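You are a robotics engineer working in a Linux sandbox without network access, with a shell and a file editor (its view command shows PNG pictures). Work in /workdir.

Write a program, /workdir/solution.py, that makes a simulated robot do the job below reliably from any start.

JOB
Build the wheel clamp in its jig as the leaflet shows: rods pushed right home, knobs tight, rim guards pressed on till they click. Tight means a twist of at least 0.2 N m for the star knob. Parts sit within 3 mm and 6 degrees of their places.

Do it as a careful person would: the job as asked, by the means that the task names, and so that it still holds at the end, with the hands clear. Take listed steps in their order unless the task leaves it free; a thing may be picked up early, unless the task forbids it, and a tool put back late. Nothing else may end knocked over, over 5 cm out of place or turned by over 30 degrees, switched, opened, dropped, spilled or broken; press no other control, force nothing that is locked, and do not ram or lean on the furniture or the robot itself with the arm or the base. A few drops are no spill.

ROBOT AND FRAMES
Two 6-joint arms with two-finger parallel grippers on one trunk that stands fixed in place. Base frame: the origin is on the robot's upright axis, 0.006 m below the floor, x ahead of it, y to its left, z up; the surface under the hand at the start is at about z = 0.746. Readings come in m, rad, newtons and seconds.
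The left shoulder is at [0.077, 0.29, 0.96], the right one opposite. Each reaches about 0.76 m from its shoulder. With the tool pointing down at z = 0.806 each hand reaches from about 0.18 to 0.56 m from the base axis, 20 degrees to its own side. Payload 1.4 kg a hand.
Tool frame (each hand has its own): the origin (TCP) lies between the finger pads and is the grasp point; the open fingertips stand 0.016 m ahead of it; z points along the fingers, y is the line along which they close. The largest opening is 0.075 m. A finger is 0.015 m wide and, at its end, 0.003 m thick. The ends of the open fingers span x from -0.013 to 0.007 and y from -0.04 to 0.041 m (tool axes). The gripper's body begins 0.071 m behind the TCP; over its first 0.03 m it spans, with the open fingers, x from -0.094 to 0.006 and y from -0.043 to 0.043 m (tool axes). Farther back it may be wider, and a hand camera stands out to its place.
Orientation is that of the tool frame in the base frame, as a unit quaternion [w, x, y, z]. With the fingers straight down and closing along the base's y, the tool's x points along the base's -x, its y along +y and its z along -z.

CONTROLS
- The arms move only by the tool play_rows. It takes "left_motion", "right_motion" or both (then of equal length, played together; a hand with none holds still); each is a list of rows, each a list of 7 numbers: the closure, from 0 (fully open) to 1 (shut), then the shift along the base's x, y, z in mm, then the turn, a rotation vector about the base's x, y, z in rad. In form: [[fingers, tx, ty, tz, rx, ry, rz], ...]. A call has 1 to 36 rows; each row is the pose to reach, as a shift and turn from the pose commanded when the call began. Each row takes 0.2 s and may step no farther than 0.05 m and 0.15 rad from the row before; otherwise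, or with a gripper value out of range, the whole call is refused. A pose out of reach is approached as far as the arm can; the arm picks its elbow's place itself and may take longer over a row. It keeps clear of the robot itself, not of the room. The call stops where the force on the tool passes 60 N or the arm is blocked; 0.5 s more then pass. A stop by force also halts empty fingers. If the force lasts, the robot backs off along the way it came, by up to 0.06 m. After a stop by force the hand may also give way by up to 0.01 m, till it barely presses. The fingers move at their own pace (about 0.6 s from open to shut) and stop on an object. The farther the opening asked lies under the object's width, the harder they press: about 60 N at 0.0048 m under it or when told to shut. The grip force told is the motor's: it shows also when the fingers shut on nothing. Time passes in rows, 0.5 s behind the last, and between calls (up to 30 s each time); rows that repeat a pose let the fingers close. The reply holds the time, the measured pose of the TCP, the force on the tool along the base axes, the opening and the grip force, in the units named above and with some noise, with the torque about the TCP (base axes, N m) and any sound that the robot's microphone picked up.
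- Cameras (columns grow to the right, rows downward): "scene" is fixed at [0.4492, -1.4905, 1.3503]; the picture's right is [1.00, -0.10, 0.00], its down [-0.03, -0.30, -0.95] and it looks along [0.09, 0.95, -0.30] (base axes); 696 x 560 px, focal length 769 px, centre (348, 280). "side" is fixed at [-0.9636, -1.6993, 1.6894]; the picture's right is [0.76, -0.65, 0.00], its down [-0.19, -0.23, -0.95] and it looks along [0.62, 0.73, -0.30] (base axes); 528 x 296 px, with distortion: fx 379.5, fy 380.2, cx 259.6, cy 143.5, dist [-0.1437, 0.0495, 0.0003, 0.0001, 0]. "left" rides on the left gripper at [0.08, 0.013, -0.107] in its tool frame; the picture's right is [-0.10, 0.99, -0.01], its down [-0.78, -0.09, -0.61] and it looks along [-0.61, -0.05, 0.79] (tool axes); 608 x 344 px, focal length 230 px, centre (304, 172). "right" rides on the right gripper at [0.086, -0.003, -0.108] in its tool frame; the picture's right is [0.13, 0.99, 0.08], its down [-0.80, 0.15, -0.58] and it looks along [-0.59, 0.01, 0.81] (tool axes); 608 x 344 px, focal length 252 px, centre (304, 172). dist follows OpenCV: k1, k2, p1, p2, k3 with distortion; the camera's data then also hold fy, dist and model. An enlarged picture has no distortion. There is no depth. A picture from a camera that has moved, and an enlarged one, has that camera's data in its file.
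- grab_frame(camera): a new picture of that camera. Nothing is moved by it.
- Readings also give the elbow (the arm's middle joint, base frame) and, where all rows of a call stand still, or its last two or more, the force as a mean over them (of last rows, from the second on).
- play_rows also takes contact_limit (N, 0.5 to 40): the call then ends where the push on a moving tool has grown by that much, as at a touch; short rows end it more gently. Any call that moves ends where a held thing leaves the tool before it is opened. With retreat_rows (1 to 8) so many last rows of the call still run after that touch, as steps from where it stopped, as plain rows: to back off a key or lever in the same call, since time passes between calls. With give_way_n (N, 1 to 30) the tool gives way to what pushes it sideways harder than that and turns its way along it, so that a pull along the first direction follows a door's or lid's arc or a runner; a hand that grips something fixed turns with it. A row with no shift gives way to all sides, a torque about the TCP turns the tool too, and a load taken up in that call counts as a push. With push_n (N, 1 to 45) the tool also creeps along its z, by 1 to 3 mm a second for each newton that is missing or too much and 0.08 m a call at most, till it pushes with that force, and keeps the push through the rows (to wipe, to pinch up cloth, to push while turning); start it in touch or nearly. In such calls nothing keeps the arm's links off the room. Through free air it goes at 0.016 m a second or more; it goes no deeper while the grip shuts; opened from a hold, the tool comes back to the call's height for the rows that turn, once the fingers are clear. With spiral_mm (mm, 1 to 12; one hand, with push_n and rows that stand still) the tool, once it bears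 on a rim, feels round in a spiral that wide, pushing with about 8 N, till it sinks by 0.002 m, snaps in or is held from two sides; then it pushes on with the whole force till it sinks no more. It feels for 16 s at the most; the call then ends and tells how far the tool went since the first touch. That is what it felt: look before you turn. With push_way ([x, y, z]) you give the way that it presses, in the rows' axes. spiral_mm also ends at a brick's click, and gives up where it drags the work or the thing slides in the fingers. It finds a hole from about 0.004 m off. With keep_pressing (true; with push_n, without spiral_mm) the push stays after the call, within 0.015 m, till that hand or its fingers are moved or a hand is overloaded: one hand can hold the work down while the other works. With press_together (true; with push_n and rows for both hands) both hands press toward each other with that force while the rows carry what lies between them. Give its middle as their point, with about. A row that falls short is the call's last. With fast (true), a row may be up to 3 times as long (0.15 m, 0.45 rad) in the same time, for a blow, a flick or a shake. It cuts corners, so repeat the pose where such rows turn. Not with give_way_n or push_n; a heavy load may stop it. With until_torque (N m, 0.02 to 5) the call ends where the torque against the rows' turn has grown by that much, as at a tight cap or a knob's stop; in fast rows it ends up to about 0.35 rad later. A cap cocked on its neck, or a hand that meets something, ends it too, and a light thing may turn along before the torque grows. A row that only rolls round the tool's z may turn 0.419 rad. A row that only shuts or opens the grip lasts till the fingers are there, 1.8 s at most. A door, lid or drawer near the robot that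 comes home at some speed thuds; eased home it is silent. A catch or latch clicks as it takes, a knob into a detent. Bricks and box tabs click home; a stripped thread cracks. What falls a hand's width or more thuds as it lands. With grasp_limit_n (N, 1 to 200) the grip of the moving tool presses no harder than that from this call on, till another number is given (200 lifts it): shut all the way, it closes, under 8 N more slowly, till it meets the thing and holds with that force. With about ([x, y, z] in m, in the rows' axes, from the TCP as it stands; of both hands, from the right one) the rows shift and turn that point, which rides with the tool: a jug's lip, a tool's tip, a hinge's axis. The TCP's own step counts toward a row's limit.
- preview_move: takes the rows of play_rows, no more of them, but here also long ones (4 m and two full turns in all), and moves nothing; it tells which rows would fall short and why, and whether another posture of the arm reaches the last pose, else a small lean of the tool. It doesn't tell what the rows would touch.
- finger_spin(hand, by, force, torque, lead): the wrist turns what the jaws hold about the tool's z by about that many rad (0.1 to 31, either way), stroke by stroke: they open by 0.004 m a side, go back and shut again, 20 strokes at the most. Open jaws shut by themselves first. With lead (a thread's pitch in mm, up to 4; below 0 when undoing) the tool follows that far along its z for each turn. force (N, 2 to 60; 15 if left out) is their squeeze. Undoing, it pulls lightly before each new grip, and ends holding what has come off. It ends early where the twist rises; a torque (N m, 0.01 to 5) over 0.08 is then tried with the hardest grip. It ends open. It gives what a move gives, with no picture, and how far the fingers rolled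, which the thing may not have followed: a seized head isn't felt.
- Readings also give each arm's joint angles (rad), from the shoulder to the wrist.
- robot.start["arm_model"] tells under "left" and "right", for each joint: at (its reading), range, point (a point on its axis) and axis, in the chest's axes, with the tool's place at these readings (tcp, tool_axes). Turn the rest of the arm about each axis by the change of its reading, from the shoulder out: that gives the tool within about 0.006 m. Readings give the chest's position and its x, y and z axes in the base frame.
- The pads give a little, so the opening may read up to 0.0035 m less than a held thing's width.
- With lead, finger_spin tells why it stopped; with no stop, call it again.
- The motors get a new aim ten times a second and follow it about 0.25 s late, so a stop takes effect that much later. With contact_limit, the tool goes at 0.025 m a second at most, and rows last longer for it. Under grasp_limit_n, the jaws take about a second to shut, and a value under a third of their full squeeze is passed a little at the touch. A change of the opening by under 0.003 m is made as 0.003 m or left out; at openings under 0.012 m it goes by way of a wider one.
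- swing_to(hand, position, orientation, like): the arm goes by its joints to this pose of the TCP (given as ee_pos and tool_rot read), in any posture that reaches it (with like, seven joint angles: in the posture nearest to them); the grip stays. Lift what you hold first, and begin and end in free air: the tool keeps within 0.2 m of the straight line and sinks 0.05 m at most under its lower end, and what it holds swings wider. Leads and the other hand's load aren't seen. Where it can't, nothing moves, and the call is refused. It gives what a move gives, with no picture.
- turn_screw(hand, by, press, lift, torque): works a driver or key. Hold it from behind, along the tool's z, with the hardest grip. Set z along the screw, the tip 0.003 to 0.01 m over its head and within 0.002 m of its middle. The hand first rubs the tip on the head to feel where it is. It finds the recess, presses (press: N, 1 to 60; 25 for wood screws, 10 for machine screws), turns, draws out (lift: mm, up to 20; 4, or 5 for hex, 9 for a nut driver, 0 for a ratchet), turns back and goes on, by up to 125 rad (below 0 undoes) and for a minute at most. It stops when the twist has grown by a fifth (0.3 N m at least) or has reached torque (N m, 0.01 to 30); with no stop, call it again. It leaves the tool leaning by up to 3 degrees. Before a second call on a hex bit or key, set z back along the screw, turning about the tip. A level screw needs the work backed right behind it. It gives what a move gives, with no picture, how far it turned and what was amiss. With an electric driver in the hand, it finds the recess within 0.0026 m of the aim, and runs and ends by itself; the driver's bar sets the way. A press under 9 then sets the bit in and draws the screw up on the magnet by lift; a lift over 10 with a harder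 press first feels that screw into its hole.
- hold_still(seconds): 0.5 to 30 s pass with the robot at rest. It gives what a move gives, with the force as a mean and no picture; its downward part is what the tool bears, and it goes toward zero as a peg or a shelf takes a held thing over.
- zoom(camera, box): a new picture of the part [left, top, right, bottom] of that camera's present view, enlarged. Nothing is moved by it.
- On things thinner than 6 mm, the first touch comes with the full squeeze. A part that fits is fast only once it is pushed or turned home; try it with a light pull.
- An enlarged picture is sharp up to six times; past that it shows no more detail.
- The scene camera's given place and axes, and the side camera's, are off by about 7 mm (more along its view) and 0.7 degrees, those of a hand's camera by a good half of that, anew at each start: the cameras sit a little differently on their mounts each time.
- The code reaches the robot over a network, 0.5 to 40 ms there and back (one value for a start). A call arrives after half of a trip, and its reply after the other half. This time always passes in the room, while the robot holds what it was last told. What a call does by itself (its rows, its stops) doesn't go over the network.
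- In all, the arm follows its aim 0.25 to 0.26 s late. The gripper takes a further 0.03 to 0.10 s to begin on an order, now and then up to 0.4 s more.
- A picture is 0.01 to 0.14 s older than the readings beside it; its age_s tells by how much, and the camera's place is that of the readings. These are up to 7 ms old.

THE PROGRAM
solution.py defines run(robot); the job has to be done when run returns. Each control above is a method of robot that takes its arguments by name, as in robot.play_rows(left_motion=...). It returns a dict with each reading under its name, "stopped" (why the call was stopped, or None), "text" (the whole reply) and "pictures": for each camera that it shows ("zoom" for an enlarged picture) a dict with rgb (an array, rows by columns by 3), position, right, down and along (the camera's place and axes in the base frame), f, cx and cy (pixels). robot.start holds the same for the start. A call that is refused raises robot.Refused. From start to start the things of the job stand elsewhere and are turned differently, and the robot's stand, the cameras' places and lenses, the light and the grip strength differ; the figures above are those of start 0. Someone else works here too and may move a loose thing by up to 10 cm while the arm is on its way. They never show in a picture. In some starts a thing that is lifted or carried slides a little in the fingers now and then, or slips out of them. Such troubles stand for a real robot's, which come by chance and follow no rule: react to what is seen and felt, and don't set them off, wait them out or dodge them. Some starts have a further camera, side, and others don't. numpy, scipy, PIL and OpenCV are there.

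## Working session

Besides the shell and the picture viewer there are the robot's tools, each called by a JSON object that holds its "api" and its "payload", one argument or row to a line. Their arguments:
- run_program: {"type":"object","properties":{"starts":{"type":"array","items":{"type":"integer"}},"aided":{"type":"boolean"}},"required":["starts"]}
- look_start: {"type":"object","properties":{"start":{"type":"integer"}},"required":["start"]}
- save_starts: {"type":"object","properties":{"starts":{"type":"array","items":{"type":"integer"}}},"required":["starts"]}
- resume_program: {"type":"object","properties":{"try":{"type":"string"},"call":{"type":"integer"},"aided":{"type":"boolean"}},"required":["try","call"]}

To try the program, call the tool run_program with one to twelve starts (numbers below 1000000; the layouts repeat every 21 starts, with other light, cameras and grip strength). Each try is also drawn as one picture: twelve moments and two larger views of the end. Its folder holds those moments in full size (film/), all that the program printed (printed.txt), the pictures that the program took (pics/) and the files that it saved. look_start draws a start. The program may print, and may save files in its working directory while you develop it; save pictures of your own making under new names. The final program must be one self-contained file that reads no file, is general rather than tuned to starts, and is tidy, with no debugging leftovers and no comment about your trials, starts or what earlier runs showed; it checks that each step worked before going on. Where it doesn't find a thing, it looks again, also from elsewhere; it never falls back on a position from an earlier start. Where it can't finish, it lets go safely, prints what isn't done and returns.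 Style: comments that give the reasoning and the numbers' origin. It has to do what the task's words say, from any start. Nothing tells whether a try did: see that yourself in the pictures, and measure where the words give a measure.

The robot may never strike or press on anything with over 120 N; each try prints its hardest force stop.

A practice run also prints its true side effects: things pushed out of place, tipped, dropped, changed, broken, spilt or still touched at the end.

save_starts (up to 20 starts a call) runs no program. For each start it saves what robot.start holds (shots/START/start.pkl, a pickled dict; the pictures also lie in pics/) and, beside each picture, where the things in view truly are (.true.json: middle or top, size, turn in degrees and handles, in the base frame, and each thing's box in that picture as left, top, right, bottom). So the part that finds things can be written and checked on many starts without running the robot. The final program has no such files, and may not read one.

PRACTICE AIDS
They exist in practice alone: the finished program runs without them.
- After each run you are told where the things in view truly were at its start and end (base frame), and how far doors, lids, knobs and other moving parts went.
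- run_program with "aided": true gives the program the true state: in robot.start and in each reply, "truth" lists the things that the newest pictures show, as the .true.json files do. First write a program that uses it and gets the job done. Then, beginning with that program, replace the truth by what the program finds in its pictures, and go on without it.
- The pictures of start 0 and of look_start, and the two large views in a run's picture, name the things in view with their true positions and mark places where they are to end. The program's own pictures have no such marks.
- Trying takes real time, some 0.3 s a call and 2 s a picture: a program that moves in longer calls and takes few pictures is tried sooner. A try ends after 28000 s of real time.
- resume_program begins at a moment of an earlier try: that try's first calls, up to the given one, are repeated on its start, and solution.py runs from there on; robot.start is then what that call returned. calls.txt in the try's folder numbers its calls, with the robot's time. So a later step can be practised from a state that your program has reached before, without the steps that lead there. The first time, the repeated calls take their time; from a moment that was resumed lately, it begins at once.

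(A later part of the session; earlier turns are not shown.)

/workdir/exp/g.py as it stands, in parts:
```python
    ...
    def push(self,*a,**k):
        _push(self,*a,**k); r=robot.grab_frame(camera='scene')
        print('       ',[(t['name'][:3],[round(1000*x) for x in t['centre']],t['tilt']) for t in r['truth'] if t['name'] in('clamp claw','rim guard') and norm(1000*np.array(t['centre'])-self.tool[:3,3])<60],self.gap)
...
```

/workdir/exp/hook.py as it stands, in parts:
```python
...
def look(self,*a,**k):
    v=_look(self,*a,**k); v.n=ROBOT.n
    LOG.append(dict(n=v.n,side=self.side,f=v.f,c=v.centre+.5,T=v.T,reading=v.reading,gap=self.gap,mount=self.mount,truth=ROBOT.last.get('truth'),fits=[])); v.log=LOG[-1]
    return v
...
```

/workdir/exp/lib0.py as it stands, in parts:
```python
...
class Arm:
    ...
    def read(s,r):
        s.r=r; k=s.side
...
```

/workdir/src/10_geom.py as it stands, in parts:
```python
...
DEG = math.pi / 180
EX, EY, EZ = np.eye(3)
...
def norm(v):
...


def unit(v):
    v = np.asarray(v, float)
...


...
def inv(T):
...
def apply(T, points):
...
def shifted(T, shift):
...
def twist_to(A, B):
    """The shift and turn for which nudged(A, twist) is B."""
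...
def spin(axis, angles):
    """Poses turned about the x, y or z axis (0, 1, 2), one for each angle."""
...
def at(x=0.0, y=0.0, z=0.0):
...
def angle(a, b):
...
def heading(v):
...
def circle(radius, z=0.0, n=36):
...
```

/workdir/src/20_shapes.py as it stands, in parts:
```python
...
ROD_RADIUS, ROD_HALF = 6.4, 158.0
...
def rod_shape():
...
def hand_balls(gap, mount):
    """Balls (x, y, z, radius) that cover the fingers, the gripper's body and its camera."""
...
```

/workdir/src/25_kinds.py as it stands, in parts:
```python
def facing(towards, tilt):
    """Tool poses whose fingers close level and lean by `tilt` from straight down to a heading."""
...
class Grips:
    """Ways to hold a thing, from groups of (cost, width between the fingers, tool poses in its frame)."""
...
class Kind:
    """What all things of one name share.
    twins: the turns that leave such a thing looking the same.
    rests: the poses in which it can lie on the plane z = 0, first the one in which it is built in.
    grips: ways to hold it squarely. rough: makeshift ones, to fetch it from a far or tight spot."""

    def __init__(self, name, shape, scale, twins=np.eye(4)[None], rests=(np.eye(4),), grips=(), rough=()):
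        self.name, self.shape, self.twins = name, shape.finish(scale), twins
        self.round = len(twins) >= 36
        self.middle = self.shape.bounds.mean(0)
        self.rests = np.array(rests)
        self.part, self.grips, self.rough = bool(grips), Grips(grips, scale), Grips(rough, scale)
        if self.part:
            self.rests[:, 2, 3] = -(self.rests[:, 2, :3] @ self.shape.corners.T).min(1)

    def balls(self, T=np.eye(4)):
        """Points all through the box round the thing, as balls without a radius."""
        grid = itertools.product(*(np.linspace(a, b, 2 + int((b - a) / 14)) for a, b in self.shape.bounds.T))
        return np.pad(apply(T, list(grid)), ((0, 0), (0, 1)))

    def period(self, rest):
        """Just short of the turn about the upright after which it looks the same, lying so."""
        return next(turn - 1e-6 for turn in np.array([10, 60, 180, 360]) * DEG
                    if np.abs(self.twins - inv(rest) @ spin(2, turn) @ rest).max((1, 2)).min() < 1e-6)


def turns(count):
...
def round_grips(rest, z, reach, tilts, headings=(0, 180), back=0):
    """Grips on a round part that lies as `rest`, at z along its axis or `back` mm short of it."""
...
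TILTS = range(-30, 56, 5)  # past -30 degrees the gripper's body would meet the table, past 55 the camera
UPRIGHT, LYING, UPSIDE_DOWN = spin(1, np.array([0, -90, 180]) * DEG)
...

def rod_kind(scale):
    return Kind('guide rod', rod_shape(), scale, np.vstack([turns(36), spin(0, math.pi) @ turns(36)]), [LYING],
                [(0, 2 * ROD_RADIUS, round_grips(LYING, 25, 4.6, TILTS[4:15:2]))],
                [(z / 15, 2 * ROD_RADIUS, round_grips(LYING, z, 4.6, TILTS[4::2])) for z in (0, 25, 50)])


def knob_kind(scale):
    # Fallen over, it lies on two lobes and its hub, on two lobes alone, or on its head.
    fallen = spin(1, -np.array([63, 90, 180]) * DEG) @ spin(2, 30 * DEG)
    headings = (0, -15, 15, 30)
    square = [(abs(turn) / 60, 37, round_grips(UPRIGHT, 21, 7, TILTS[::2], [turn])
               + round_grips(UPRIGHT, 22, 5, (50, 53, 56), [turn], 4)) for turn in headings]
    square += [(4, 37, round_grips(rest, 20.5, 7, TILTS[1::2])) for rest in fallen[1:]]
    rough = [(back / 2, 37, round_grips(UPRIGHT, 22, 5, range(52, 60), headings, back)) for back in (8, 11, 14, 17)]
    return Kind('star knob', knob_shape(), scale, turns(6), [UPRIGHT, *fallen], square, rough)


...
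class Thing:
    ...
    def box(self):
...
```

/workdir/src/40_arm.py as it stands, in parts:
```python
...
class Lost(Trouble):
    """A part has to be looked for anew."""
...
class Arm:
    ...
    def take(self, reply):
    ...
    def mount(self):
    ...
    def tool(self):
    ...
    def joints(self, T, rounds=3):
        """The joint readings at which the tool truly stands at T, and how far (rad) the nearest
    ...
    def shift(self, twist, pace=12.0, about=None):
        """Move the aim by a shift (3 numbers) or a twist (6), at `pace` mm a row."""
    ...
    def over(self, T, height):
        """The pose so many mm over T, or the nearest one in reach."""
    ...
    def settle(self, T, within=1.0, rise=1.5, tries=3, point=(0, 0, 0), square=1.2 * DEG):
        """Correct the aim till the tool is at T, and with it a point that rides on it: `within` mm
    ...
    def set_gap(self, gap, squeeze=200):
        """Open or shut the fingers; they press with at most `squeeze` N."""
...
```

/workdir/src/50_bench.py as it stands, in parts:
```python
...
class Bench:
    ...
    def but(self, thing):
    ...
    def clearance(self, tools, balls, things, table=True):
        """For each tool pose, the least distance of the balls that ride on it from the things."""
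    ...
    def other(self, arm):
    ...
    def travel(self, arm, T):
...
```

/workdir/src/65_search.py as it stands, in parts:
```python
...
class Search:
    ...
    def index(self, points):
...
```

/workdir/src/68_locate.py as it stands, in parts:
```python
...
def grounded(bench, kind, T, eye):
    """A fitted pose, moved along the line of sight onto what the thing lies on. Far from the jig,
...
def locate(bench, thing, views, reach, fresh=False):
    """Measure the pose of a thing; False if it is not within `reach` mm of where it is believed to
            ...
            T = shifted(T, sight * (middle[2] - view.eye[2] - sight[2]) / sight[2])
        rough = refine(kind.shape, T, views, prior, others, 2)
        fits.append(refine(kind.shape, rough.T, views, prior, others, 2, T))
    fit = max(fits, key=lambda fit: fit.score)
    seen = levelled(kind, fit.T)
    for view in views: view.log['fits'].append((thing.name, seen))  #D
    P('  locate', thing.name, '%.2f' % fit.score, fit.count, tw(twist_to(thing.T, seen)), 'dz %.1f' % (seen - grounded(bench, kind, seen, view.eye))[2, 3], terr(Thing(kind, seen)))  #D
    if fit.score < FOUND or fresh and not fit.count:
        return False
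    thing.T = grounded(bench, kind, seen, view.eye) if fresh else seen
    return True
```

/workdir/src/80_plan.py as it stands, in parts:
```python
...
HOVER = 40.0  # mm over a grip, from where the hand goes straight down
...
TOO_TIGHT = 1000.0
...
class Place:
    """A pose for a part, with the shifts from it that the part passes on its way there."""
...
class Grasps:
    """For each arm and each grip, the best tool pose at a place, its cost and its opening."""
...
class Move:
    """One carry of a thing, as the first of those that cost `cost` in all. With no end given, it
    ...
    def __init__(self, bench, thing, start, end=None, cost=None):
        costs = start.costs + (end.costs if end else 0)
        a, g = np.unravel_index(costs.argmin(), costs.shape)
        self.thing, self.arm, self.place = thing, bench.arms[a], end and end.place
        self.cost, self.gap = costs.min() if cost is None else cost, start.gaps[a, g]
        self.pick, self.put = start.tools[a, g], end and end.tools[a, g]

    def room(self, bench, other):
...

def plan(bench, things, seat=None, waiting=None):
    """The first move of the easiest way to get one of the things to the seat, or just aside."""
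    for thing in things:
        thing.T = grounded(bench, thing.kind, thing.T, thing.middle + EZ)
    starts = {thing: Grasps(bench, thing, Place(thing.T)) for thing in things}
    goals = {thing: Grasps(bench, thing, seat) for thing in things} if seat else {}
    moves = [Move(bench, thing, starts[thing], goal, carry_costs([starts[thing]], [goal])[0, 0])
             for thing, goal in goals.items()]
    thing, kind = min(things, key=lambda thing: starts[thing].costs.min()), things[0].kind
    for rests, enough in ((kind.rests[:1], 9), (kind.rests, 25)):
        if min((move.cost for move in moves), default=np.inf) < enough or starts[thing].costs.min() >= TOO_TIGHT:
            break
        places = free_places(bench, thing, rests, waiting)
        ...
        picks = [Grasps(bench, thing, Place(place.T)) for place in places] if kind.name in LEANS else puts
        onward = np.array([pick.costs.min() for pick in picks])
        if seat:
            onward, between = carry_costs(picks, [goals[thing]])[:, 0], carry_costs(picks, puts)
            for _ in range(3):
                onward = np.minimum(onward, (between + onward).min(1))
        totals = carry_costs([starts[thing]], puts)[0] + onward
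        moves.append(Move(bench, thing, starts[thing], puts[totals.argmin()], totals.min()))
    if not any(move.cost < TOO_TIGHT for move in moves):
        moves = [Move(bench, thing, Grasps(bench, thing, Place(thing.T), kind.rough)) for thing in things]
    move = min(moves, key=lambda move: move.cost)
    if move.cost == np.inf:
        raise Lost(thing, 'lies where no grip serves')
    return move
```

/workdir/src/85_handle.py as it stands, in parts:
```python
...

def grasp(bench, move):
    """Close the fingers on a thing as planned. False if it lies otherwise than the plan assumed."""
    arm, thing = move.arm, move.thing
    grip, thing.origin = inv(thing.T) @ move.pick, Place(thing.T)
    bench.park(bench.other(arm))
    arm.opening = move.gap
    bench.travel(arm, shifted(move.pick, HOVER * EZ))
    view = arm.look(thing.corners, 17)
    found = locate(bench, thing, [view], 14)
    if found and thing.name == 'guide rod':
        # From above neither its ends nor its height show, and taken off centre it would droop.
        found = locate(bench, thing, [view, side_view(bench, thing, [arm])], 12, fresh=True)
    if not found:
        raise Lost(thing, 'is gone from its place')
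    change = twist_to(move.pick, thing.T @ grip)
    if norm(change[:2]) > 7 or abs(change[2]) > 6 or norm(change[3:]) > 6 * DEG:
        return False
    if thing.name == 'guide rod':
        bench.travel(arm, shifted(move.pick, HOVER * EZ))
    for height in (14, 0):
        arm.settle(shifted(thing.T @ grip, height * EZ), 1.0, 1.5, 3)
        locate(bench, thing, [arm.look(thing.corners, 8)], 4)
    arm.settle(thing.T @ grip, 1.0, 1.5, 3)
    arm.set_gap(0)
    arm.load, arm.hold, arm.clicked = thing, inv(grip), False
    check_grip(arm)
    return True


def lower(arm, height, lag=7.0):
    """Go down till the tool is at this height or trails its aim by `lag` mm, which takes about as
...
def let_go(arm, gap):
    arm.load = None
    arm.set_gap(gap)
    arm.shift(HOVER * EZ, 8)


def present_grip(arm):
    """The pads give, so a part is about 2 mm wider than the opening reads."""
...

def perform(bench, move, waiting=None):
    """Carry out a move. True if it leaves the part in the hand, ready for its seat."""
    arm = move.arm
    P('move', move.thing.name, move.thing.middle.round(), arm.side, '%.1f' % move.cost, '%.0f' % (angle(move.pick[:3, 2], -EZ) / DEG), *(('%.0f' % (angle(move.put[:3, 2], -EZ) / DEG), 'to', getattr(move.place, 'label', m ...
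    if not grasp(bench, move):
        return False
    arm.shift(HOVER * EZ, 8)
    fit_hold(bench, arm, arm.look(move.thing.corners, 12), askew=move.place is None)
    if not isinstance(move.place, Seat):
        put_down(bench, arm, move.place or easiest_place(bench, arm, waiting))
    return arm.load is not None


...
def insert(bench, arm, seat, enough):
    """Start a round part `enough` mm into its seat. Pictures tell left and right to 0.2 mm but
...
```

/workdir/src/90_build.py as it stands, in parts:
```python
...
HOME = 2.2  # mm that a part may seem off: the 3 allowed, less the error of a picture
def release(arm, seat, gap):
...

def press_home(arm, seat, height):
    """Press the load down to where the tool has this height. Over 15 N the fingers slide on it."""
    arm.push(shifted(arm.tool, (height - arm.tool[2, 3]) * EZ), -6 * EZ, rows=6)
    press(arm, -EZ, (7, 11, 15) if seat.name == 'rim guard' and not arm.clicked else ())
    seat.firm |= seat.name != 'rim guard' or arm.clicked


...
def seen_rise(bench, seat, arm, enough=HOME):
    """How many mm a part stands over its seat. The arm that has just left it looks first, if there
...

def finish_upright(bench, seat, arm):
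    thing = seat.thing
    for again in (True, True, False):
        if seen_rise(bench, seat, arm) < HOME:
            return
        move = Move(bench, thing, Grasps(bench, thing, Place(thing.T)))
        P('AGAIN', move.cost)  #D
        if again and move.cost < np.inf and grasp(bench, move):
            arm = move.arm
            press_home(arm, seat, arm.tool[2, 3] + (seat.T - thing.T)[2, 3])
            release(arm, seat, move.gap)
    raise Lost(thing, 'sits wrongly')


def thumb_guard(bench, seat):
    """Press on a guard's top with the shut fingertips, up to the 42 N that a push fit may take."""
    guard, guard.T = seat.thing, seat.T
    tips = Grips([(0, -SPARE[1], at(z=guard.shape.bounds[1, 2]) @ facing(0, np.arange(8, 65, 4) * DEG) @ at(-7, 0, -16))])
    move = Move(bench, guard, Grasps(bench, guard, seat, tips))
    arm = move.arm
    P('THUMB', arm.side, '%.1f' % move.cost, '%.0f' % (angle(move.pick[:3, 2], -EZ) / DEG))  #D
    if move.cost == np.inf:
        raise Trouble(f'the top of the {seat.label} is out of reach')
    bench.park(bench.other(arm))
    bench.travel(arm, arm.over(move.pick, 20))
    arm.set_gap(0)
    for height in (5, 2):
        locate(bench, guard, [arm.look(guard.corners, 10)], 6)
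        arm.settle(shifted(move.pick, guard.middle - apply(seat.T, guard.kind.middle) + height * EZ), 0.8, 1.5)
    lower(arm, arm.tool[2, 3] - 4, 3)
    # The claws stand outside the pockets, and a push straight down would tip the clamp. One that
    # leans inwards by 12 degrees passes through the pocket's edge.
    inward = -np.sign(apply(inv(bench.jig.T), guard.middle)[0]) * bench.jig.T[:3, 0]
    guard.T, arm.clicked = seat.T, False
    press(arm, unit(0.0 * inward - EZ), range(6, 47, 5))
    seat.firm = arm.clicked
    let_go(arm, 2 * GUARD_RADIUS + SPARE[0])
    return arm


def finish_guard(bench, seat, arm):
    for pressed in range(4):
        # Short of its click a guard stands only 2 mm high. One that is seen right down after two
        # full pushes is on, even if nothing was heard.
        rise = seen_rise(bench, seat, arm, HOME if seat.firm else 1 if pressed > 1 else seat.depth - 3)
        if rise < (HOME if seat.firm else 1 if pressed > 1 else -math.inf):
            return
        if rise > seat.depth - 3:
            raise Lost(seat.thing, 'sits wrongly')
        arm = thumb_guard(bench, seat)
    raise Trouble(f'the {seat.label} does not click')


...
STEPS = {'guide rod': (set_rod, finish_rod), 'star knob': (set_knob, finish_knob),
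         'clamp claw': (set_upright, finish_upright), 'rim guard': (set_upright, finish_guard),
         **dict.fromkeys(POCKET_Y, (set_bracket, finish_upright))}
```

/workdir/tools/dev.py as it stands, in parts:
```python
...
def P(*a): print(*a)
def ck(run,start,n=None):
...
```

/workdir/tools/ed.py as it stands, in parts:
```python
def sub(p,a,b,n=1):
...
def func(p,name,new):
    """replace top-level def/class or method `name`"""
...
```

```bash
cd /workdir && tools/lg 033 16 0 200 . 130 | grep -v locate
```

```text
[0] CAP left 29.999999999999996
[4] host 0.60 272 [-1.46 -0.18 0.1 0.04 0.23 -0.35]
[4] seated 0.61 [-0.32 -0.44 1.63 0.2 0.05 -0.39] [-4.8 -2.4 -8.5]
[4] CAP right 20.000000000000007
[14] gap 16.8 [-1.58 1.43 2.73]
[15] hold 0.55 278 [-1.49 0.2 -1.36 2.13 0.44 -0.74] gap 16.8
 [('cla', [580, -182, 804], 1), ('rim', [579, -182, 835], 2)] 16.8
[17] press 10 [6. 0.7 8.3] [-2.69 -2.09 -3.04] False
[18] hold 0.56 278 [0.12 -0.01 -0.14 0.17 0.05 -0.05] gap 16.8
 [('cla', [580, -182, 804], 1), ('rim', [579, -182, 835], 2)] 16.8
[20] press 18 [5.7 1.7 15.9] [-5.8 -3.28 -5.37] False
[21] hold 0.60 276 [-0.26 0.05 0.31 -0.04 -0.31 -0.03] gap 16.8
 #22 play_rows ['heard: snap']
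 [('cla', [578, -183, 804], 2), ('rim', [578, -182, 834], 1)] 16.8
[23] press 26 [7.4 0.8 20.2] [-9.71 -3.18 -9.77] True
[24] hold 0.59 272 [-0.06 0.03 0.08 -0.01 -0.27 -0.03] gap 16.8
 [('cla', [578, -183, 804], 2), ('rim', [577, -182, 834], 2)] 16.8
[26] press 34 [10.2 1.3 24.9] [-13.02 -3.16 -16.25] True
[27] hold 0.60 272 [-0.02 -0. 0.04 -0.05 -0.27 -0.04] gap 16.8
 [('cla', [578, -183, 804], 3), ('rim', [577, -182, 834], 3)] 16.8
[29] press 42 [13.7 1.8 38.6] [-14.86 -4.21 -19.21] True
[30] hold 0.58 273 [0.01 -0.02 -0.01 -0.12 -0.25 -0.02] gap 16.8
 [('cla', [578, -183, 804], 3), ('rim', [577, -183, 834], 3)] 16.8
 [('cla', [578, -183, 804], 2), ('rim', [577, -183, 834], 3)] 16.8
 [('cla', [578, -183, 804], 3), ('rim', [577, -183, 834], 3)] 16.8
 [('cla', [578, -183, 804], 3), ('rim', [577, -183, 835], 3)] 16.8
[41] host 0.57 276 [-1.62 0.35 1.09 0.28 0.31 0.01]
[41] seated 0.70 [0.2 0.24 0.68 -0.01 -0.8 0.13] [-1.3 -4.2 -9.8]
[41] CAP left 7.016709298534874e-15
[50] gap 16.8 [-0.42 -2.04 3.24]
[51] hold 0.64 187 [0.4 -0.16 -0.46 -0.84 0.14 0. ] gap 16.8
 [('cla', [452, 69, 804], 1), ('rim', [453, 68, 835], 1)] 16.8
[53] press 10 [-0.9 -1.2 10.3] [2.45 2.25 -2.17] False
[54] hold 0.66 187 [0.01 0.03 0.02 -0.02 0.05 0.05] gap 16.8
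 [('cla', [453, 69, 804], 2), ('rim', [454, 68, 835], 1)] 16.8
[56] press 18 [-3.8 -1.2 19.9] [3.64 3.45 -3.6 ] False
[57] hold 0.67 187 [-0. -0. -0.01 0.04 0.01 0.04] gap 16.8
 [('cla', [453, 69, 804], 2), ('rim', [454, 69, 835], 2)] 16.8
[59] press 26 [-8.3 -0.1 27.8] [4.63 4.34 -5.15] False
[60] hold 0.68 167 [0.18 0.06 -0.16 -0.1 0.28 0.07] gap 16.8
 #61 play_rows ['heard: snap']
 [('cla', [453, 69, 804], 3), ('rim', [454, 69, 834], 2)] 16.8
[62] press 34 [-8.6 -1.8 30.8] [4.12 5.38 -10.93] True
[63] hold 0.66 133 [0.21 0.08 -0.18 -0.12 0.24 0.07] gap 16.8
 [('cla', [453, 69, 804], 3), ('rim', [455, 69, 834], 2)] 16.8
[65] press 42 [-14.8 0. 44. ] [3.32 6.68 -14.89] True
[66] hold 0.61 92 [0.22 0.04 -0.22 0.25 0.3 -0.02] gap 16.8
 [('cla', [453, 69, 804], 3), ('rim', [455, 69, 834], 3)] 16.8
 [('cla', [453, 69, 804], 4), ('rim', [455, 69, 834], 4)] 16.8
 [('cla', [453, 69, 804], 4), ('rim', [456, 69, 835], 5)] 16.8
 [('cla', [454, 69, 804], 4), ('rim', [456, 69, 835], 5)] 16.8
[77] host 0.42 239 [0.81 -1.22 3.21 0.32 0.72 -0.17]
[77] seated 0.64 [-0.4 0.33 -0.1 -0.14 -0.54 -0.16] [-5.4 -4.2 -9.8]
[77] end; cpu 2
```

```bash
cd /workdir && cat tools/ed.py
cat > /tmp/e.py <<'E'
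import sys; sys.path.insert(0,'tools')
from ed import *
func('90_','press','')
func('90_','thumb_guard','')
func('90_','finish_guard','')
func('90_','press_home','''def press_home(bench, arm, seat, height):
    """Press the load down to where the tool has this height, and a guard on till it clicks. A push
    fit may take 42 N. The claws stand 20 mm outside the pockets and 70 mm over them, so the clamp's
    weight bears only 10 N there; what goes beyond that has to lean inwards by 20 in 70."""
    arm.push(shifted(arm.tool, (height - arm.tool[2, 3]) * EZ), -6 * EZ, rows=6)
    upright, inward = arm.aim, -np.sign(apply(inv(bench.jig.T), seat.T[:3, 3])[0]) * bench.jig.T[:3, 0]
    for force in range(10, 53, 6):
        if seat.name == 'rim guard' and not arm.clicked:
            arm.push(arm.tool, (force - 8) * 20 / 70 * inward - force * EZ, rows=3)
            P('   press', force, arm.force, arm.clicked)  #D
    arm.shift(twist_to(arm.aim, upright))
    seat.firm |= seat.name != 'rim guard' or arm.clicked
''')
sub('90_','    press_home(arm, seat, height)','    press_home(bench, arm, seat, height)')
func('90_','finish_upright','''def finish_upright(bench, seat, arm):
    thing = seat.thing
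    for again in (True, True, True, False):
        # Short of its click a guard stands only 2 mm high. One that is seen right down after
        # several full pushes is on, even if nothing was heard.
        enough = HOME if seat.firm else -math.inf if again else 1
        if seen_rise(bench, seat, arm, enough) < enough:
            return
        move = Move(bench, thing, Grasps(bench, thing, Place(thing.T)))
        P('AGAIN', move.cost)  #D
        if again and move.cost < np.inf and grasp(bench, move):
            arm = move.arm
            press_home(bench, arm, seat, arm.tool[2, 3] + (seat.T - thing.T)[2, 3])
            release(arm, seat, move.gap)
    raise Lost(thing, 'sits wrongly')
''')
sub('90_',"""         'clamp claw': (set_upright, finish_upright), 'rim guard': (set_upright, finish_guard),
""","""         **dict.fromkeys(('clamp claw', 'rim guard'), (set_upright, finish_upright)),
""")
sub('25_',"""    rough = [(back / 2, 37, round_grips(UPRIGHT, 22, 5, range(52, 60), headings, back)) for back in (8, 11, 14, 17)]
""","""    # Rolling the hand lifts its camera off the table, so that it can lean and reach farther. The
    # pads then hold the star across its diagonal, which slopes by 15 degrees.
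    rough = [(abs(roll) / 6 + back / 2, 38, [spin(2, turn * DEG) @ at(-back, 0, 20.5) @ facing(0, tilt * DEG)
                                             @ spin(2, roll * DEG) @ at(z=-10) for turn in headings for tilt in range(54, 70, 2)])
             for roll in (-40, -30, -20, 20, 30, 40) for back in (0, 4)]
""")
E
python3 /tmp/e.py; sed -n 1,45p src/90_build.py; cat tools/pl; grep -n "^def " tools/dev.py
```

```text
def sub(p,a,b,n=1):
    import glob
    p=glob.glob('/workdir/src/%s*'%p)[0] if '/' not in p else p
    s=open(p).read(); assert a in s,(p,a); open(p,'w').write(s.replace(a,b) if n==0 else s.replace(a,b,n))
def func(p,name,new):
    """replace top-level def/class or method `name`"""
    import glob,re
    p=glob.glob('/workdir/src/%s*'%p)[0] if '/' not in p else p
    L=open(p).read().split('\n'); i=[k for k,l in enumerate(L) if re.match(r'\s*(def|class) %s\b'%name,l)]; assert len(i)==1,(p,name,i); i=i[0]
    ind=len(L[i])-len(L[i].lstrip()); j=i+1
    while j<len(L) and (not L[j].strip() or len(L[j])-len(L[j].lstrip())>ind): j+=1
    if new:
        while not L[j-1].strip(): j-=1
    open(p,'w').write('\n'.join(L[:i]+(new.strip('\n').split('\n') if new else [])+L[j:]))


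# ---------------------------------------------------------------------------------------------
# The steps. Each has two halves: one takes the part from the hand to its seat, and the other
# looks whether it is home and works on it till it is.
# ---------------------------------------------------------------------------------------------

HOME = 2.2  # mm that a part may seem off: the 3 allowed, less the error of a picture


def release(arm, seat, gap):
    thing = arm.load
    thing.T, thing.seat, seat.thing = seat.T, seat, thing
    let_go(arm, gap)


def press_home(bench, arm, seat, height):
    """Press the load down to where the tool has this height, and a guard on till it clicks. A push
    fit may take 42 N. The claws stand 20 mm outside the pockets and 70 mm over them, so the clamp's
    weight bears only 10 N there; what goes beyond that has to lean inwards by 20 in 70."""
    arm.push(shifted(arm.tool, (height - arm.tool[2, 3]) * EZ), -6 * EZ, rows=6)
    upright, inward = arm.aim, -np.sign(apply(inv(bench.jig.T), seat.T[:3, 3])[0]) * bench.jig.T[:3, 0]
    for force in range(10, 53, 6):
        if seat.name == 'rim guard' and not arm.clicked:
            arm.push(arm.tool, (force - 8) * 20 / 70 * inward - force * EZ, rows=3)
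            P('   press', force, arm.force, arm.clicked)  #D
    arm.shift(twist_to(arm.aim, upright))
    seat.firm |= seat.name != 'rim guard' or arm.clicked


def set_bracket(bench, arm, seat):
    tool, gap = carry(bench, arm, seat, seat.way[0])
    home = tool @ arm.hold
    for _ in range(4):
        if lower(arm, offer(bench, arm, seat, home)[2, 3] - 1) < 3.5:
            return release(arm, seat, gap)
        P('MISSED')  #D
        arm.shift(20 * EZ)
    raise Trouble(f'the {seat.label} does not go into its pocket')


def set_upright(bench, arm, seat):
    height, gap = insert(bench, arm, seat, 4.5)
    press_home(bench, arm, seat, height)
    release(arm, seat, gap)
#!/usr/bin/env python3
# pl RUN START a b : joint aims & readings (deg) relative to first
import sys; sys.path.insert(0,'/workdir/tools')
from dev import *
a=sys.argv; PL=[p for p in pickle.load(open(rundir(a[1],a[2])+'/play.pkl','rb')) if int(a[3])<=p['n']<=int(a[4])]; side=PL[0]['side']; B=at(*ARM_BASE[side]); q0=joints_for(inv(B)@PL[0]['aim'])
for p in PL:
    if p['side']==side: print(p['n'],(joints_for(inv(B)@p['aim'])-q0)/DEG,(joints_for(inv(B)@p['reading'])-q0)/DEG,p['reading'][:3,3]-PL[0]['aim'][:3,3])
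5:def overlay(view,items,others=(),k=1,im=None):
11:def rundir(run,start): return glob.glob(f'/workdir/runs/*{run if run!="S" else 14+int(start)//10}_start{start}')[0]
12:def load_views(d,tag=None,ns=None):
21:def load_bench(d):
27:def tw(t): return np.r_[t[:3],t[3:]/DEG]
28:def log_truth(d):
33:def bench_of(c):
42:def state(s): return bench_of(pickle.load(open(f'/workdir/exp/state/{s}.pkl','rb')))
43:def P(*a): print(*a)
44:def ck(run,start,n=None):
46:def show(run,start,ns,cols=2,sc=1):
```

```bash
cd /workdir && cat > /tmp/e.py <<'E'
import sys; sys.path.insert(0,'tools')
from ed import *
sub('90_',"    seat.firm |= seat.name != 'rim guard' or arm.clicked","    seat.firm |= arm.clicked")
sub('90_',"enough = HOME if seat.firm else -math.inf if again else 1","enough = HOME if seat.firm or thing.name != 'rim guard' else -math.inf if again else 1")
E
python3 /tmp/e.py; cat > /tmp/k.py <<'E'
import sys; sys.path.insert(0,'/workdir/tools')
from dev import *
import time
for st,n in ((1,690),(6,820)):
    b=ck('029',st,n); b.unseen=0
    seat=[s for s in b.seats if not s.done][0]; print(seat.label)
    ths=[t for t in b.things if t.loose and t.name=='star knob']
    t0=time.time(); m=plan(b,ths,seat); print(time.time()-t0,m.thing.middle,m.cost,m.place,m.gap,'tilt',angle(m.pick[:3,2],-EZ)/DEG,'y incl',np.degrees(np.arcsin(m.pick[2,1])),m.arm.joints(m.pick),apply(inv(m.pick),m.thing.middle))
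    balls=hand_balls(m.gap,m.arm.mount); h=apply(m.pick,balls[:,:3])[:,2]-balls[:,3]-b.table; k=h.argsort()[:4]; print(np.c_[balls[k],h[k]])
    g=Grasps(b,m.thing,Place(m.thing.T),m.thing.kind.rough); print(g.costs.min(0).reshape(6,2,4,8).min(2).round(1).reshape(12,8))
E
python3 /tmp/k.py
```

```text
star knob of the sliding bracket
0.06509160995483398 [730.69   3.06 746.85] 1290.0147871545423 None 47.82084361729907 tilt 62.00000000000002 y incl -34.57940090431599 (array([ 0.4 ,  1.56,  0.47,  0.06, -0.3 , -0.78]), np.float64(0.08151313596272369)) [ 2.89  2.42 17.61]
[[ 6.5  26.48 15.    1.   -0.83]
 [ 6.5  24.91 15.    1.    0.06]
 [ 6.5  26.99 11.    1.32  0.43]
 [ 6.5  25.23 11.    1.32  1.44]]
[[   inf    inf    inf    inf 4936.8    inf    inf    inf]
 [   inf    inf    inf 4945.7 1290.     inf    inf    inf]
 [   inf    inf    inf    inf    inf    inf    inf    inf]
 [   inf    inf    inf    inf    inf    inf    inf    inf]
 [   inf    inf    inf    inf    inf    inf    inf    inf]
 [   inf    inf    inf    inf    inf    inf    inf    inf]
 [   inf    inf    inf    inf    inf    inf    inf    inf]
 [   inf    inf    inf    inf    inf    inf    inf    inf]
 [   inf    inf    inf    inf    inf    inf    inf    inf]
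 [   inf    inf    inf    inf    inf    inf    inf    inf]
 [   inf    inf    inf    inf    inf    inf    inf    inf]
 [   inf    inf    inf    inf    inf    inf    inf    inf]]
star knob of the sliding bracketTraceback (most recent call last):
  File "/tmp/k.py", line 8, in <module>
    t0=time.time(); m=plan(b,ths,seat); print(time.time()-t0,m.thing.middle,m.cost,m.place,m.gap,'tilt',angle(m.pick[:3,2],-EZ)/DEG,'y incl',np.degrees(np.arcsin(m.pick[2,1])),m.arm.joints(m.pick),apply(inv(m.pick),m.thing.middle))
                      ~~~~^^^^^^^^^^^^
  File "/workdir/src/80_plan.py", line 224, in plan
    raise Lost(thing, 'lies where no grip serves')
dev.Lost: a star knob lies where no grip serves
```

```bash
cd /workdir && cat > /tmp/k.py <<'E'
import sys; sys.path.insert(0,'/workdir/tools')
from dev import *
for st,n in ((1,690),(6,820)):
    b=ck('029',st,n); b.unseen=0
    th=[t for t in b.things if t.loose and t.name=='star knob'][0]
    arm=min(b.arms,key=lambda a:norm((a.base[:3,3]-th.middle)[:2])); d=(th.middle-arm.base[:3,3])*[1,1,0]; print(st,arm.side,'r',norm(d),'table',b.table,b.scale,arm.mount[:3,3],arm.errors[:6]/DEG,arm.errors[12:15])
    balls=hand_balls(48,arm.mount); f=balls[:,2]>-55; cam=balls[:,0]>25
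    for roll in (0,20,30,40,50,90):
      for tilt in (54,57,60,63,66,69):
        G=facing(heading(d)+np.arange(-20,21,4)*DEG,tilt*DEG)@spin(2,-roll*DEG)@at(z=-10)
        rs=np.arange(680,770.)
        T=shifted(G[:,None]+np.zeros((1,len(rs),4,4)),(arm.base[:3,3]*[1,1,0]+rs[:,None]*unit(d)+(b.table+21.5)*EZ))
        ok=arm.joints(T)[1]>0.06
        h=apply(T[0,0],balls[:,:3])[:,2]-balls[:,3]-b.table
        if h[cam].min()>-2 and h[cam].min()<16 or roll==90 and tilt>62: print(' roll',roll,'tilt',tilt,'reach',rs[ok.any(0)].max(initial=0),'finger %.1f body %.1f cam %.1f'%(h[f].min(),h[~f&~cam].min(),h[cam].min()))
E
python3 /tmp/k.py
```

```text
1 left r 733.480808109551 table 731.8070181531644 1.074232726771028 [  83.75   12.89 -103.28] [-0.3   0.36  0.6  -1.77 -0.2  -4.84] [2.64 2.09 5.41]Traceback (most recent call last):
  File "/tmp/k.py", line 12, in <module>
    T=shifted(G[:,None]+np.zeros((1,len(rs),4,4)),(arm.base[:3,3]*[1,1,0]+rs[:,None]*unit(d)+(b.table+21.5)*EZ))
  File "/workdir/src/10_geom.py", line 56, in shifted
    return pose(None, shift) @ T
           ~~~~^^^^^^^^^^^^^
  File "/workdir/src/10_geom.py", line 43, in pose
    T[:3, 3] = position
    ~^^^^^^^
ValueError: could not broadcast input array from shape (90,3) into shape (3,)
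```

```bash
cd /workdir && sed -i 's|T=shifted(G\[:,None\]+np.zeros((1,len(rs),4,4)),(arm.base\[:3,3\]\*\[1,1,0\]+rs\[:,None\]\*unit(d)+(b.table+21.5)\*EZ))|T=G[:,None]+np.zeros((1,len(rs),4,4)); T[...,:3,3]+=arm.base[:3,3]*[1,1,0]+rs[:,None]*unit(d)+(b.table+21.5)*EZ|' /tmp/k.py && python3 /tmp/k.py
```

```text
1 left r 733.480808109551 table 731.8070181531644 1.074232726771028 [  83.75   12.89 -103.28] [-0.3   0.36  0.6  -1.77 -0.2  -4.84] [2.64 2.09 5.41]
 roll 0 tilt 54 reach 710.0 finger 12.3 body 48.8 cam 4.5
 roll 20 tilt 54 reach 714.0 finger 5.3 body 37.9 cam 4.4
 roll 30 tilt 54 reach 713.0 finger 2.3 body 33.0 cam 7.4
 roll 30 tilt 57 reach 722.0 finger 1.9 body 29.1 cam -1.0
 roll 40 tilt 54 reach 720.0 finger -0.3 body 28.7 cam 12.8
 roll 40 tilt 57 reach 725.0 finger -0.7 body 24.7 cam 4.7
 roll 50 tilt 57 reach 728.0 finger -2.8 body 20.9 cam 12.7
 roll 50 tilt 60 reach 737.0 finger -3.2 body 16.7 cam 4.9
 roll 90 tilt 63 reach 756.0 finger -5.4 body 6.5 cam 46.3
 roll 90 tilt 66 reach 756.0 finger -5.8 body 2.1 cam 40.5
 roll 90 tilt 69 reach 758.0 finger -6.1 body -2.3 cam 34.7
6 right r 736.9660777769233 table 735.0465063426319 1.019913271589634 [  78.3    -9.42 -108.82] [-0.23  0.13  0.22  0.21 -1.86  2.72] [  7.49 -10.05  -0.57]
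 roll 0 tilt 54 reach 712.0 finger 12.3 body 48.8 cam 11.0
 roll 0 tilt 57 reach 720.0 finger 12.3 body 45.4 cam 2.5
 roll 20 tilt 57 reach 722.0 finger 5.0 body 34.2 cam 8.8
 roll 20 tilt 60 reach 730.0 finger 4.8 body 30.4 cam 0.5
 roll 30 tilt 57 reach 725.0 finger 1.9 body 29.1 cam 15.6
 roll 30 tilt 60 reach 733.0 finger 1.6 body 25.2 cam 7.5
 roll 30 tilt 63 reach 740.0 finger 1.4 body 21.2 cam -0.6
 roll 40 tilt 63 reach 742.0 finger -1.4 body 16.5 cam 8.9
 roll 40 tilt 66 reach 748.0 finger -1.7 body 12.3 cam 1.1
 roll 50 tilt 66 reach 751.0 finger -3.9 body 8.3 cam 12.9
 roll 50 tilt 69 reach 755.0 finger -4.2 body 4.0 cam 5.4
 roll 90 tilt 63 reach 756.0 finger -5.4 body 6.5 cam 70.9
 roll 90 tilt 66 reach 760.0 finger -5.8 body 2.1 cam 65.4
 roll 90 tilt 69 reach 762.0 finger -6.1 body -2.3 cam 59.9
```

```bash
cd /workdir && tools/sm 029 5; tools/lg 029 5 330 420 'move|TROUBLE|locate|seek|found' 150 | head -30; cat > /tmp/k.py <<'E'
import sys; sys.path.insert(0,'/workdir/tools')
from dev import *
b=ck('029',5,373)
for t in b.things:
    if t.name=='guide rod': print(apply(inv(b.jig.T)@t.T,t.shape.bounds*EZ)/b.scale)
E
python3 /tmp/k.py; python3 - <<'E'
from PIL import Image
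import glob
f=sorted(glob.glob('/workdir/runs/029_start5/film/*'))
a=[Image.open(x) for x in (f[0],f[-1])]; print(a[0].size)
im=Image.new('RGB',(a[0].width*2,a[0].height)); [im.paste(x,(k*a[0].width,0)) for k,x in enumerate(a)]; im.save('/workdir/v/a.png')
E
```

```text
== 5: 4/15 done; last ('340', '496', 'far guide rod') end ('418', '637') missed 0 again 0 stir 0 snap 0 thud 0 moves 7
     157 a end bracket did not stay where it was put | 358 the right arm did not get there (stopped in row 6 (right hand): the held thing left the tool; the commanded pose is now the measured one) | 373 a guide rod lies where no grip serves++++
[340] move guide rod [428. 131. 749.] right 5.2 20 20 to near guide rod
[342] locate guide rod 0.61 1 [-0.92 6.77 -0. 0. -0. 0.82] dz -0.0 [-3.7 5.7 -1.7]
[344] locate guide rod 0.65 2 [0.37 -3.25 5.05 0. 0. 0.01] dz 0.0 [-3.3 2.5 3.4]
[349] locate guide rod 0.57 0 [1.13 0.06 0. 0. 0. -0. ] dz 0.0 [-2.2 2.5 3.4]
[352] locate guide rod 0.52 0 [0.14 0.01 -0. -0. -0. -0.14] dz 0.0 [-2.1 2.6 3.4]
[358] TROUBLE the right arm did not get there (stopped in row 6 (right hand): the held thing left the tool; the commanded pose is now the measured one
[373] locate guide rod 0.46 2 [7.24 -9.18 -1.81 2.57 -0.93 2.56] dz -2.1 [0.8 2. -3.8]
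[373] TROUBLE a guide rod lies where no grip serves
[384] locate guide rod 0.44 2 [4.35 -8.61 3.7 0.49 -0.41 0.53] dz 1.4 [-1.3 0.2 -0.2]
[384] TROUBLE a guide rod lies where no grip serves
[395] locate guide rod 0.46 2 [5.88 -3.43 1.25 0.6 -0.13 1.07] dz -0.9 [0.3 0.7 -2.6]
[395] TROUBLE a guide rod lies where no grip serves
[406] locate guide rod 0.46 2 [5.47 -9.02 1.17 0.07 -0.38 0.22] dz -0.5 [-0.1 0.4 -2.1]
[406] TROUBLE a guide rod lies where no grip serves
[417] locate guide rod 0.45 2 [4.02 -9.03 2.41 0.33 -0.59 0.77] dz 0.6 [-1.5 -0. -1.1]
[417] TROUBLE a guide rod lies where no grip serves
[[  37.3   136.     46.94]
 [  37.3  -180.     46.94]]
[[ -75.05   86.8     6.4 ]
 [ -74.04 -229.2     6.4 ]]
(640, 400)
```

View /workdir/v/a.png

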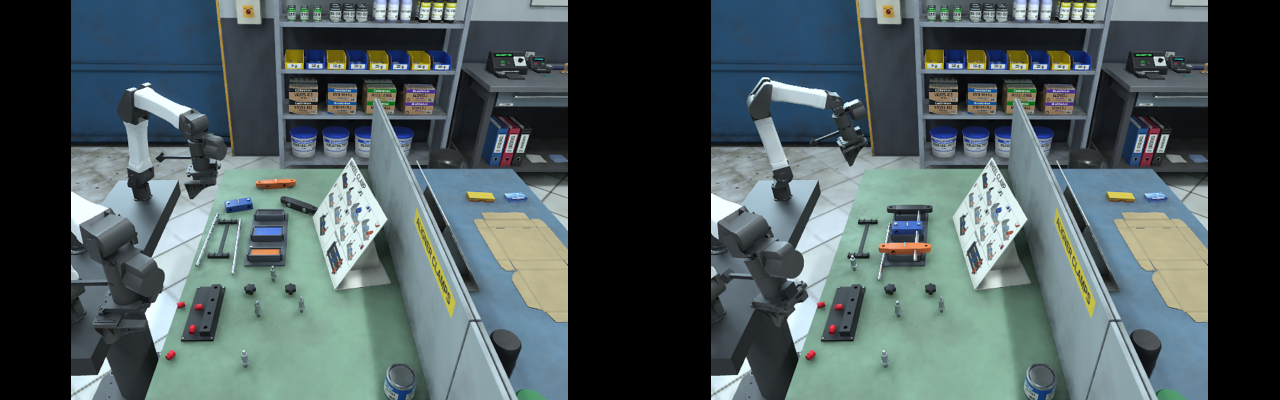

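```bash
cd /workdir && cat > /tmp/e.py <<'E'
import sys,re; sys.path.insert(0,'tools')
from ed import *
s=open('src/25_kinds.py').read()
a=s.index("    # Rolling the hand lifts its camera"); b=s.index("    return Kind('star knob'")
s=s[:a]+"""    # With the hand on its side the camera is off the table, so it can lean and reach 50 mm farther,
    # and take the nearest lobe from above and below.
    drags = [(abs(turn) / 30 + (66 - tilt) / 2, 19, [spin(2, turn * DEG) @ at(-14, 0, 20.5) @ facing(0, tilt * DEG)
                                                    @ spin(2, roll * DEG) @ at(-1, 0, -8) for roll in (-90, 90)])
             for turn in headings for tilt in (58, 60, 62, 64)]
"""+s[b:]
open('src/25_kinds.py','w').write(s)
sub('25_',"[UPRIGHT, *fallen], square, rough)","[UPRIGHT, *fallen], square, drags=drags)")
sub('25_',"""    grips: ways to hold it squarely. rough: makeshift ones, to fetch it from a far or tight spot.\"\"\"""",
"""    grips: ways to hold it squarely. rough: makeshift ones, to fetch it from a far or tight spot.
    drags: holds that only serve to slide it along the table.\"\"\"""")
sub('25_',"grips=(), rough=()):","grips=(), rough=(), drags=()):")
sub('25_',"        self.part, self.grips, self.rough = bool(grips), Grips(grips, scale), Grips(rough, scale)",
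"        self.part = bool(grips)\n        self.grips, self.rough, self.drags = (Grips(groups, scale) for groups in (grips, rough, drags))")
func('25_','rod_kind','''def rod_kind(scale):
    width, twins = 2 * ROD_RADIUS, np.vstack([turns(36), spin(0, math.pi) @ turns(36)])
    square = [(0, width, round_grips(LYING, 25, 4.6, TILTS[4:15:2]))]
    rough = [(z / 15, width, round_grips(LYING, z, 4.6, TILTS[4::2])) for z in (0, 25, 50)]
    # Beside a plate, only the rod's upper third stands free.
    drags = [(z / 100 + 5 - reach, width, round_grips(LYING, z, reach, TILTS[2::2]))
             for z in range(0, 151, 15) for reach in (4.6, -2)]
    return Kind('guide rod', rod_shape(), scale, twins, [LYING], square, rough, drags)
''')
sub('80_',"""    if not any(move.cost < TOO_TIGHT for move in moves):
        moves = [Move(bench, thing, Grasps(bench, thing, Place(thing.T), kind.rough)) for thing in things]
    move = min(moves, key=lambda move: move.cost)
    if move.cost == np.inf:
        raise Lost(thing, 'lies where no grip serves')
    return move""","""    return moves


def pinned(bench, thing):
    \"\"\"Whether a thing lies under another, such as a bracket's ear, and cannot go straight up.\"\"\"
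    lifted = np.array([shifted(thing.T, height * EZ) for height in range(30, 100, 10)])
    return bench.clearance(lifted, thing.kind.balls(), [other for other in bench.things if other.seat], False).min() < 3


def plan(bench, things, seat=None, waiting=None):
    \"\"\"The first move of the easiest way to get one of the things to the seat, or just aside.\"\"\"
    for thing in things:
        thing.T = grounded(bench, thing.kind, thing.T, thing.middle + EZ)
    kind, free = things[0].kind, [thing for thing in things if not pinned(bench, thing)]
    moves = square_moves(bench, free, seat, waiting) if free else []
    for some, grips in ((free, kind.rough), (things, kind.drags)):
        if len(grips.poses) and not any(move.cost < TOO_TIGHT for move in moves):
            moves += [Move(bench, thing, Grasps(bench, thing, Place(thing.T), grips)) for thing in some]
    if not any(move.cost < np.inf for move in moves):
        raise Lost(things[0], 'lies where no grip serves')
    return min(moves, key=lambda move: move.cost)""")
sub('80_','''def plan(bench, things, seat=None, waiting=None):
    """The first move of the easiest way to get one of the things to the seat, or just aside."""
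    for thing in things:
        thing.T = grounded(bench, thing.kind, thing.T, thing.middle + EZ)
    starts =''','''def square_moves(bench, things, seat, waiting):
    """First moves in a square grip: straight to the seat, or if that is hard by way of other places."""
    starts =''')
sub('80_',"        self.pick, self.put = start.tools[a, g], end and end.tools[a, g]","        self.pick, self.put = start.tools[a, g], end and end.tools[a, g]\n        self.drags = start.grips is thing.kind.drags")
sub('85_','''def grasp(bench, move):''','''def way_out(tool):
    """The way in which open fingers come off a part: up, unless one of them lies under it."""
    return -tool[:3, 2] if abs(tool[2, 1]) > 0.7 else EZ


def grasp(bench, move):''')
sub('85_',"    bench.travel(arm, shifted(move.pick, HOVER * EZ))\n    view","    hover = arm.over(shifted(move.pick, HOVER * way_out(move.pick)), 0)\n    bench.travel(arm, hover)\n    view")
sub('85_',"        bench.travel(arm, shifted(move.pick, HOVER * EZ))","        bench.travel(arm, hover)")
sub('85_',"arm.settle(shifted(thing.T @ grip, height * EZ), 1.0, 1.5, 3)","arm.settle(shifted(thing.T @ grip, height * way_out(move.pick)))")
sub('85_',"    arm.settle(thing.T @ grip, 1.0, 1.5, 3)\n","    arm.settle(thing.T @ grip)\n    if move.drags:\n        return True\n")
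sub('85_',"    arm.shift(HOVER * EZ, 8)\n\n\ndef present","    arm.shift(HOVER * way_out(arm.tool), 8)\n\n\ndef present")
sub('85_',"""        return False
    arm.shift(HOVER * EZ, 8)""","""        return False
    if move.drags:
        return drag(bench, move)
    arm.shift(HOVER * EZ, 8)""")
sub('85_','def perform(','''def drag(bench, move):
    """Slide a thing that lies between the open fingers by 40 mm, to where it is easier to take."""
    def dislike(way):
        path = np.array([shifted(arm.tool, share * way) for share in np.linspace(0, 1, 9)])
        free = bench.clearance(path, bench.balls(arm), bench.but(thing), False)
        return (min(Grasps(bench, thing, Place(shifted(thing.T, way))).costs.min(), 30) - free.mean()
                + 30 * pinned(bench, Thing(thing.kind, shifted(thing.T, way))) - 100 * min(arm.joints(path[-1])[1], 0.6)
                + 100 * max(min(free[0], 3) - free.min(), 0))

    arm, thing = move.arm, move.thing
    arm.load, arm.hold = thing, inv(arm.tool) @ thing.T
    way, lying = min(circle(40, 0, 16), key=dislike), thing.T
    P('DRAG', way)  #D
    if thing.name == 'guide rod':
        # The fingers go as low as they can and only cage it: shut, they would ride up on it.
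        lower(arm, bench.table + 19, 4)
        arm.set_gap(2 * ROD_RADIUS + 3)
    else:
        arm.set_gap(0, 8)
    arm.shift(way, 6)
    P('  dragged', arm.gap, arm.force); arm.look(thing.corners, 20)  #D
    # A knob leans with the fingers that hold it; the upper one, sinking, sets it on its hub again.
    arm.set_gap(move.gap)
    lower(arm, arm.tool[2, 3] - 3, 3)
    thing.T = shifted(lying, way)
    let_go(arm, move.gap)
    if not locate(bench, thing, [arm.look(thing.corners, 20)], 18, fresh=True):
        raise Lost(thing, 'did not follow the fingers')


def perform(''')
E
python3 /tmp/e.py; cat > /tmp/k.py <<'E'
import sys; sys.path.insert(0,'/workdir/tools')
from dev import *
import time
for st,n in ((1,690),(6,820),(5,373)):
    b=ck('029',st,n); b.unseen=0
    seat=[s for s in b.seats if not s.done][0]; print(seat.label)
    ths=[t for t in b.things if t.loose and t.name==seat.name]
    t0=time.time(); m=plan(b,ths,seat); print(time.time()-t0,m.thing.middle,m.cost,m.drags,m.gap,'tilt',angle(m.pick[:3,2],-EZ)/DEG,'y incl',np.degrees(np.arcsin(m.pick[2,1])),m.arm.joints(m.pick),apply(inv(m.pick),m.thing.middle))
    balls=hand_balls(m.gap,m.arm.mount); h=apply(m.pick,balls[:,:3])[:,2]-balls[:,3]-b.table; k=h.argsort()[:2]; print(np.c_[balls[k],h[k]])
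E
python3 /tmp/k.py
```

```text
star knob of the sliding bracket
0.04202127456665039 [730.69   3.06 746.85] 10.701578573222825 True 34.41042180864953 tilt 63.999999999999986 y incl 63.999999999999986 (array([ 0.27,  1.66,  0.43, -0.01, -0.41,  1.43]), np.float64(0.041604523576924235)) [ 1.07  0.7  24.98]
[[  6.5  -19.77  15.     1.     0.01]
 [  1.23 -19.49  15.     1.     0.27]]
star knob of the sliding bracket
0.02776789665222168 [760.09 -69.8  749.33] 2220.8715163582074 True 26.378352160203047 tilt 64.0 y incl 63.999999999999986 (array([ 0.19,  1.6 ,  0.54, -0.1 , -0.34,  1.34]), np.float64(0.1488787547000997)) [ 1.02  0.67 23.72]
[[  6.5  -15.76  15.     1.     2.34]
 [  1.23 -15.47  15.     1.     2.59]]
near guide rod
0.47928762435913086 [464.79 103.03 749.31] 1.0116181515961893 True 27.064974337801964 tilt 9.999999999999996 y incl -8.01054965962951e-16 (array([-0.66,  1.12,  0.96,  0.93,  0.2 ,  0.94]), np.float64(0.5705422118606367)) [106.98   0.    -6.04]
[[  6.5  -14.53  15.     1.     2.26]
 [  6.5   14.53  15.     1.     2.26]]
```

```bash
cd /workdir && cat > tools/top.py <<'E'
from dev import *
def top(b,hands=(),box=(250,900,-450,450),k=0.9):
    im=np.full((int((box[1]-box[0])*k),int((box[3]-box[2])*k),3),255,np.uint8)
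    px=lambda p:np.c_[(box[3]-p[:,1])*k,(box[1]-p[:,0])*k].astype(np.int32)
    for t in b.things:
        for lo,hi in t.shape.boxes:
            c=apply(t.T,np.array(list(itertools.product(*zip(lo,hi))))); cv2.polylines(im,[cv2.convexHull(px(c))],True,(200,0,0) if t.loose else (0,0,0),1)
    for T,balls in hands:
        c=apply(T,balls[:,:3])
        for p,r,bb in zip(px(c),balls[:,3],balls):
            cl=b.clearance(T[None],bb[None],[t for t in b.things if not t.loose],False)[0]
            cv2.circle(im,tuple(map(int,p)),int(r*k),(255,0,0) if cl<3 else (255,150,0) if cl<14 else (0,150,255),1)
    return im
E
cat > /tmp/k.py <<'E'
import sys; sys.path.insert(0,'/workdir/tools')
from top import *
ims=[]
for st,n in ((1,690),(6,820)):
    b=ck('029',st,n); b.unseen=0
    seat=[s for s in b.seats if not s.done][0]
    ths=[t for t in b.things if t.loose and t.name==seat.name]
    m=plan(b,ths,seat); ims.append(top(b,[(m.pick,hand_balls(m.gap,m.arm.mount))]))
cv2.imwrite('/workdir/v/a.png',np.hstack(ims)[...,::-1])
E
python3 /tmp/k.py
```

```text
(no output)
```

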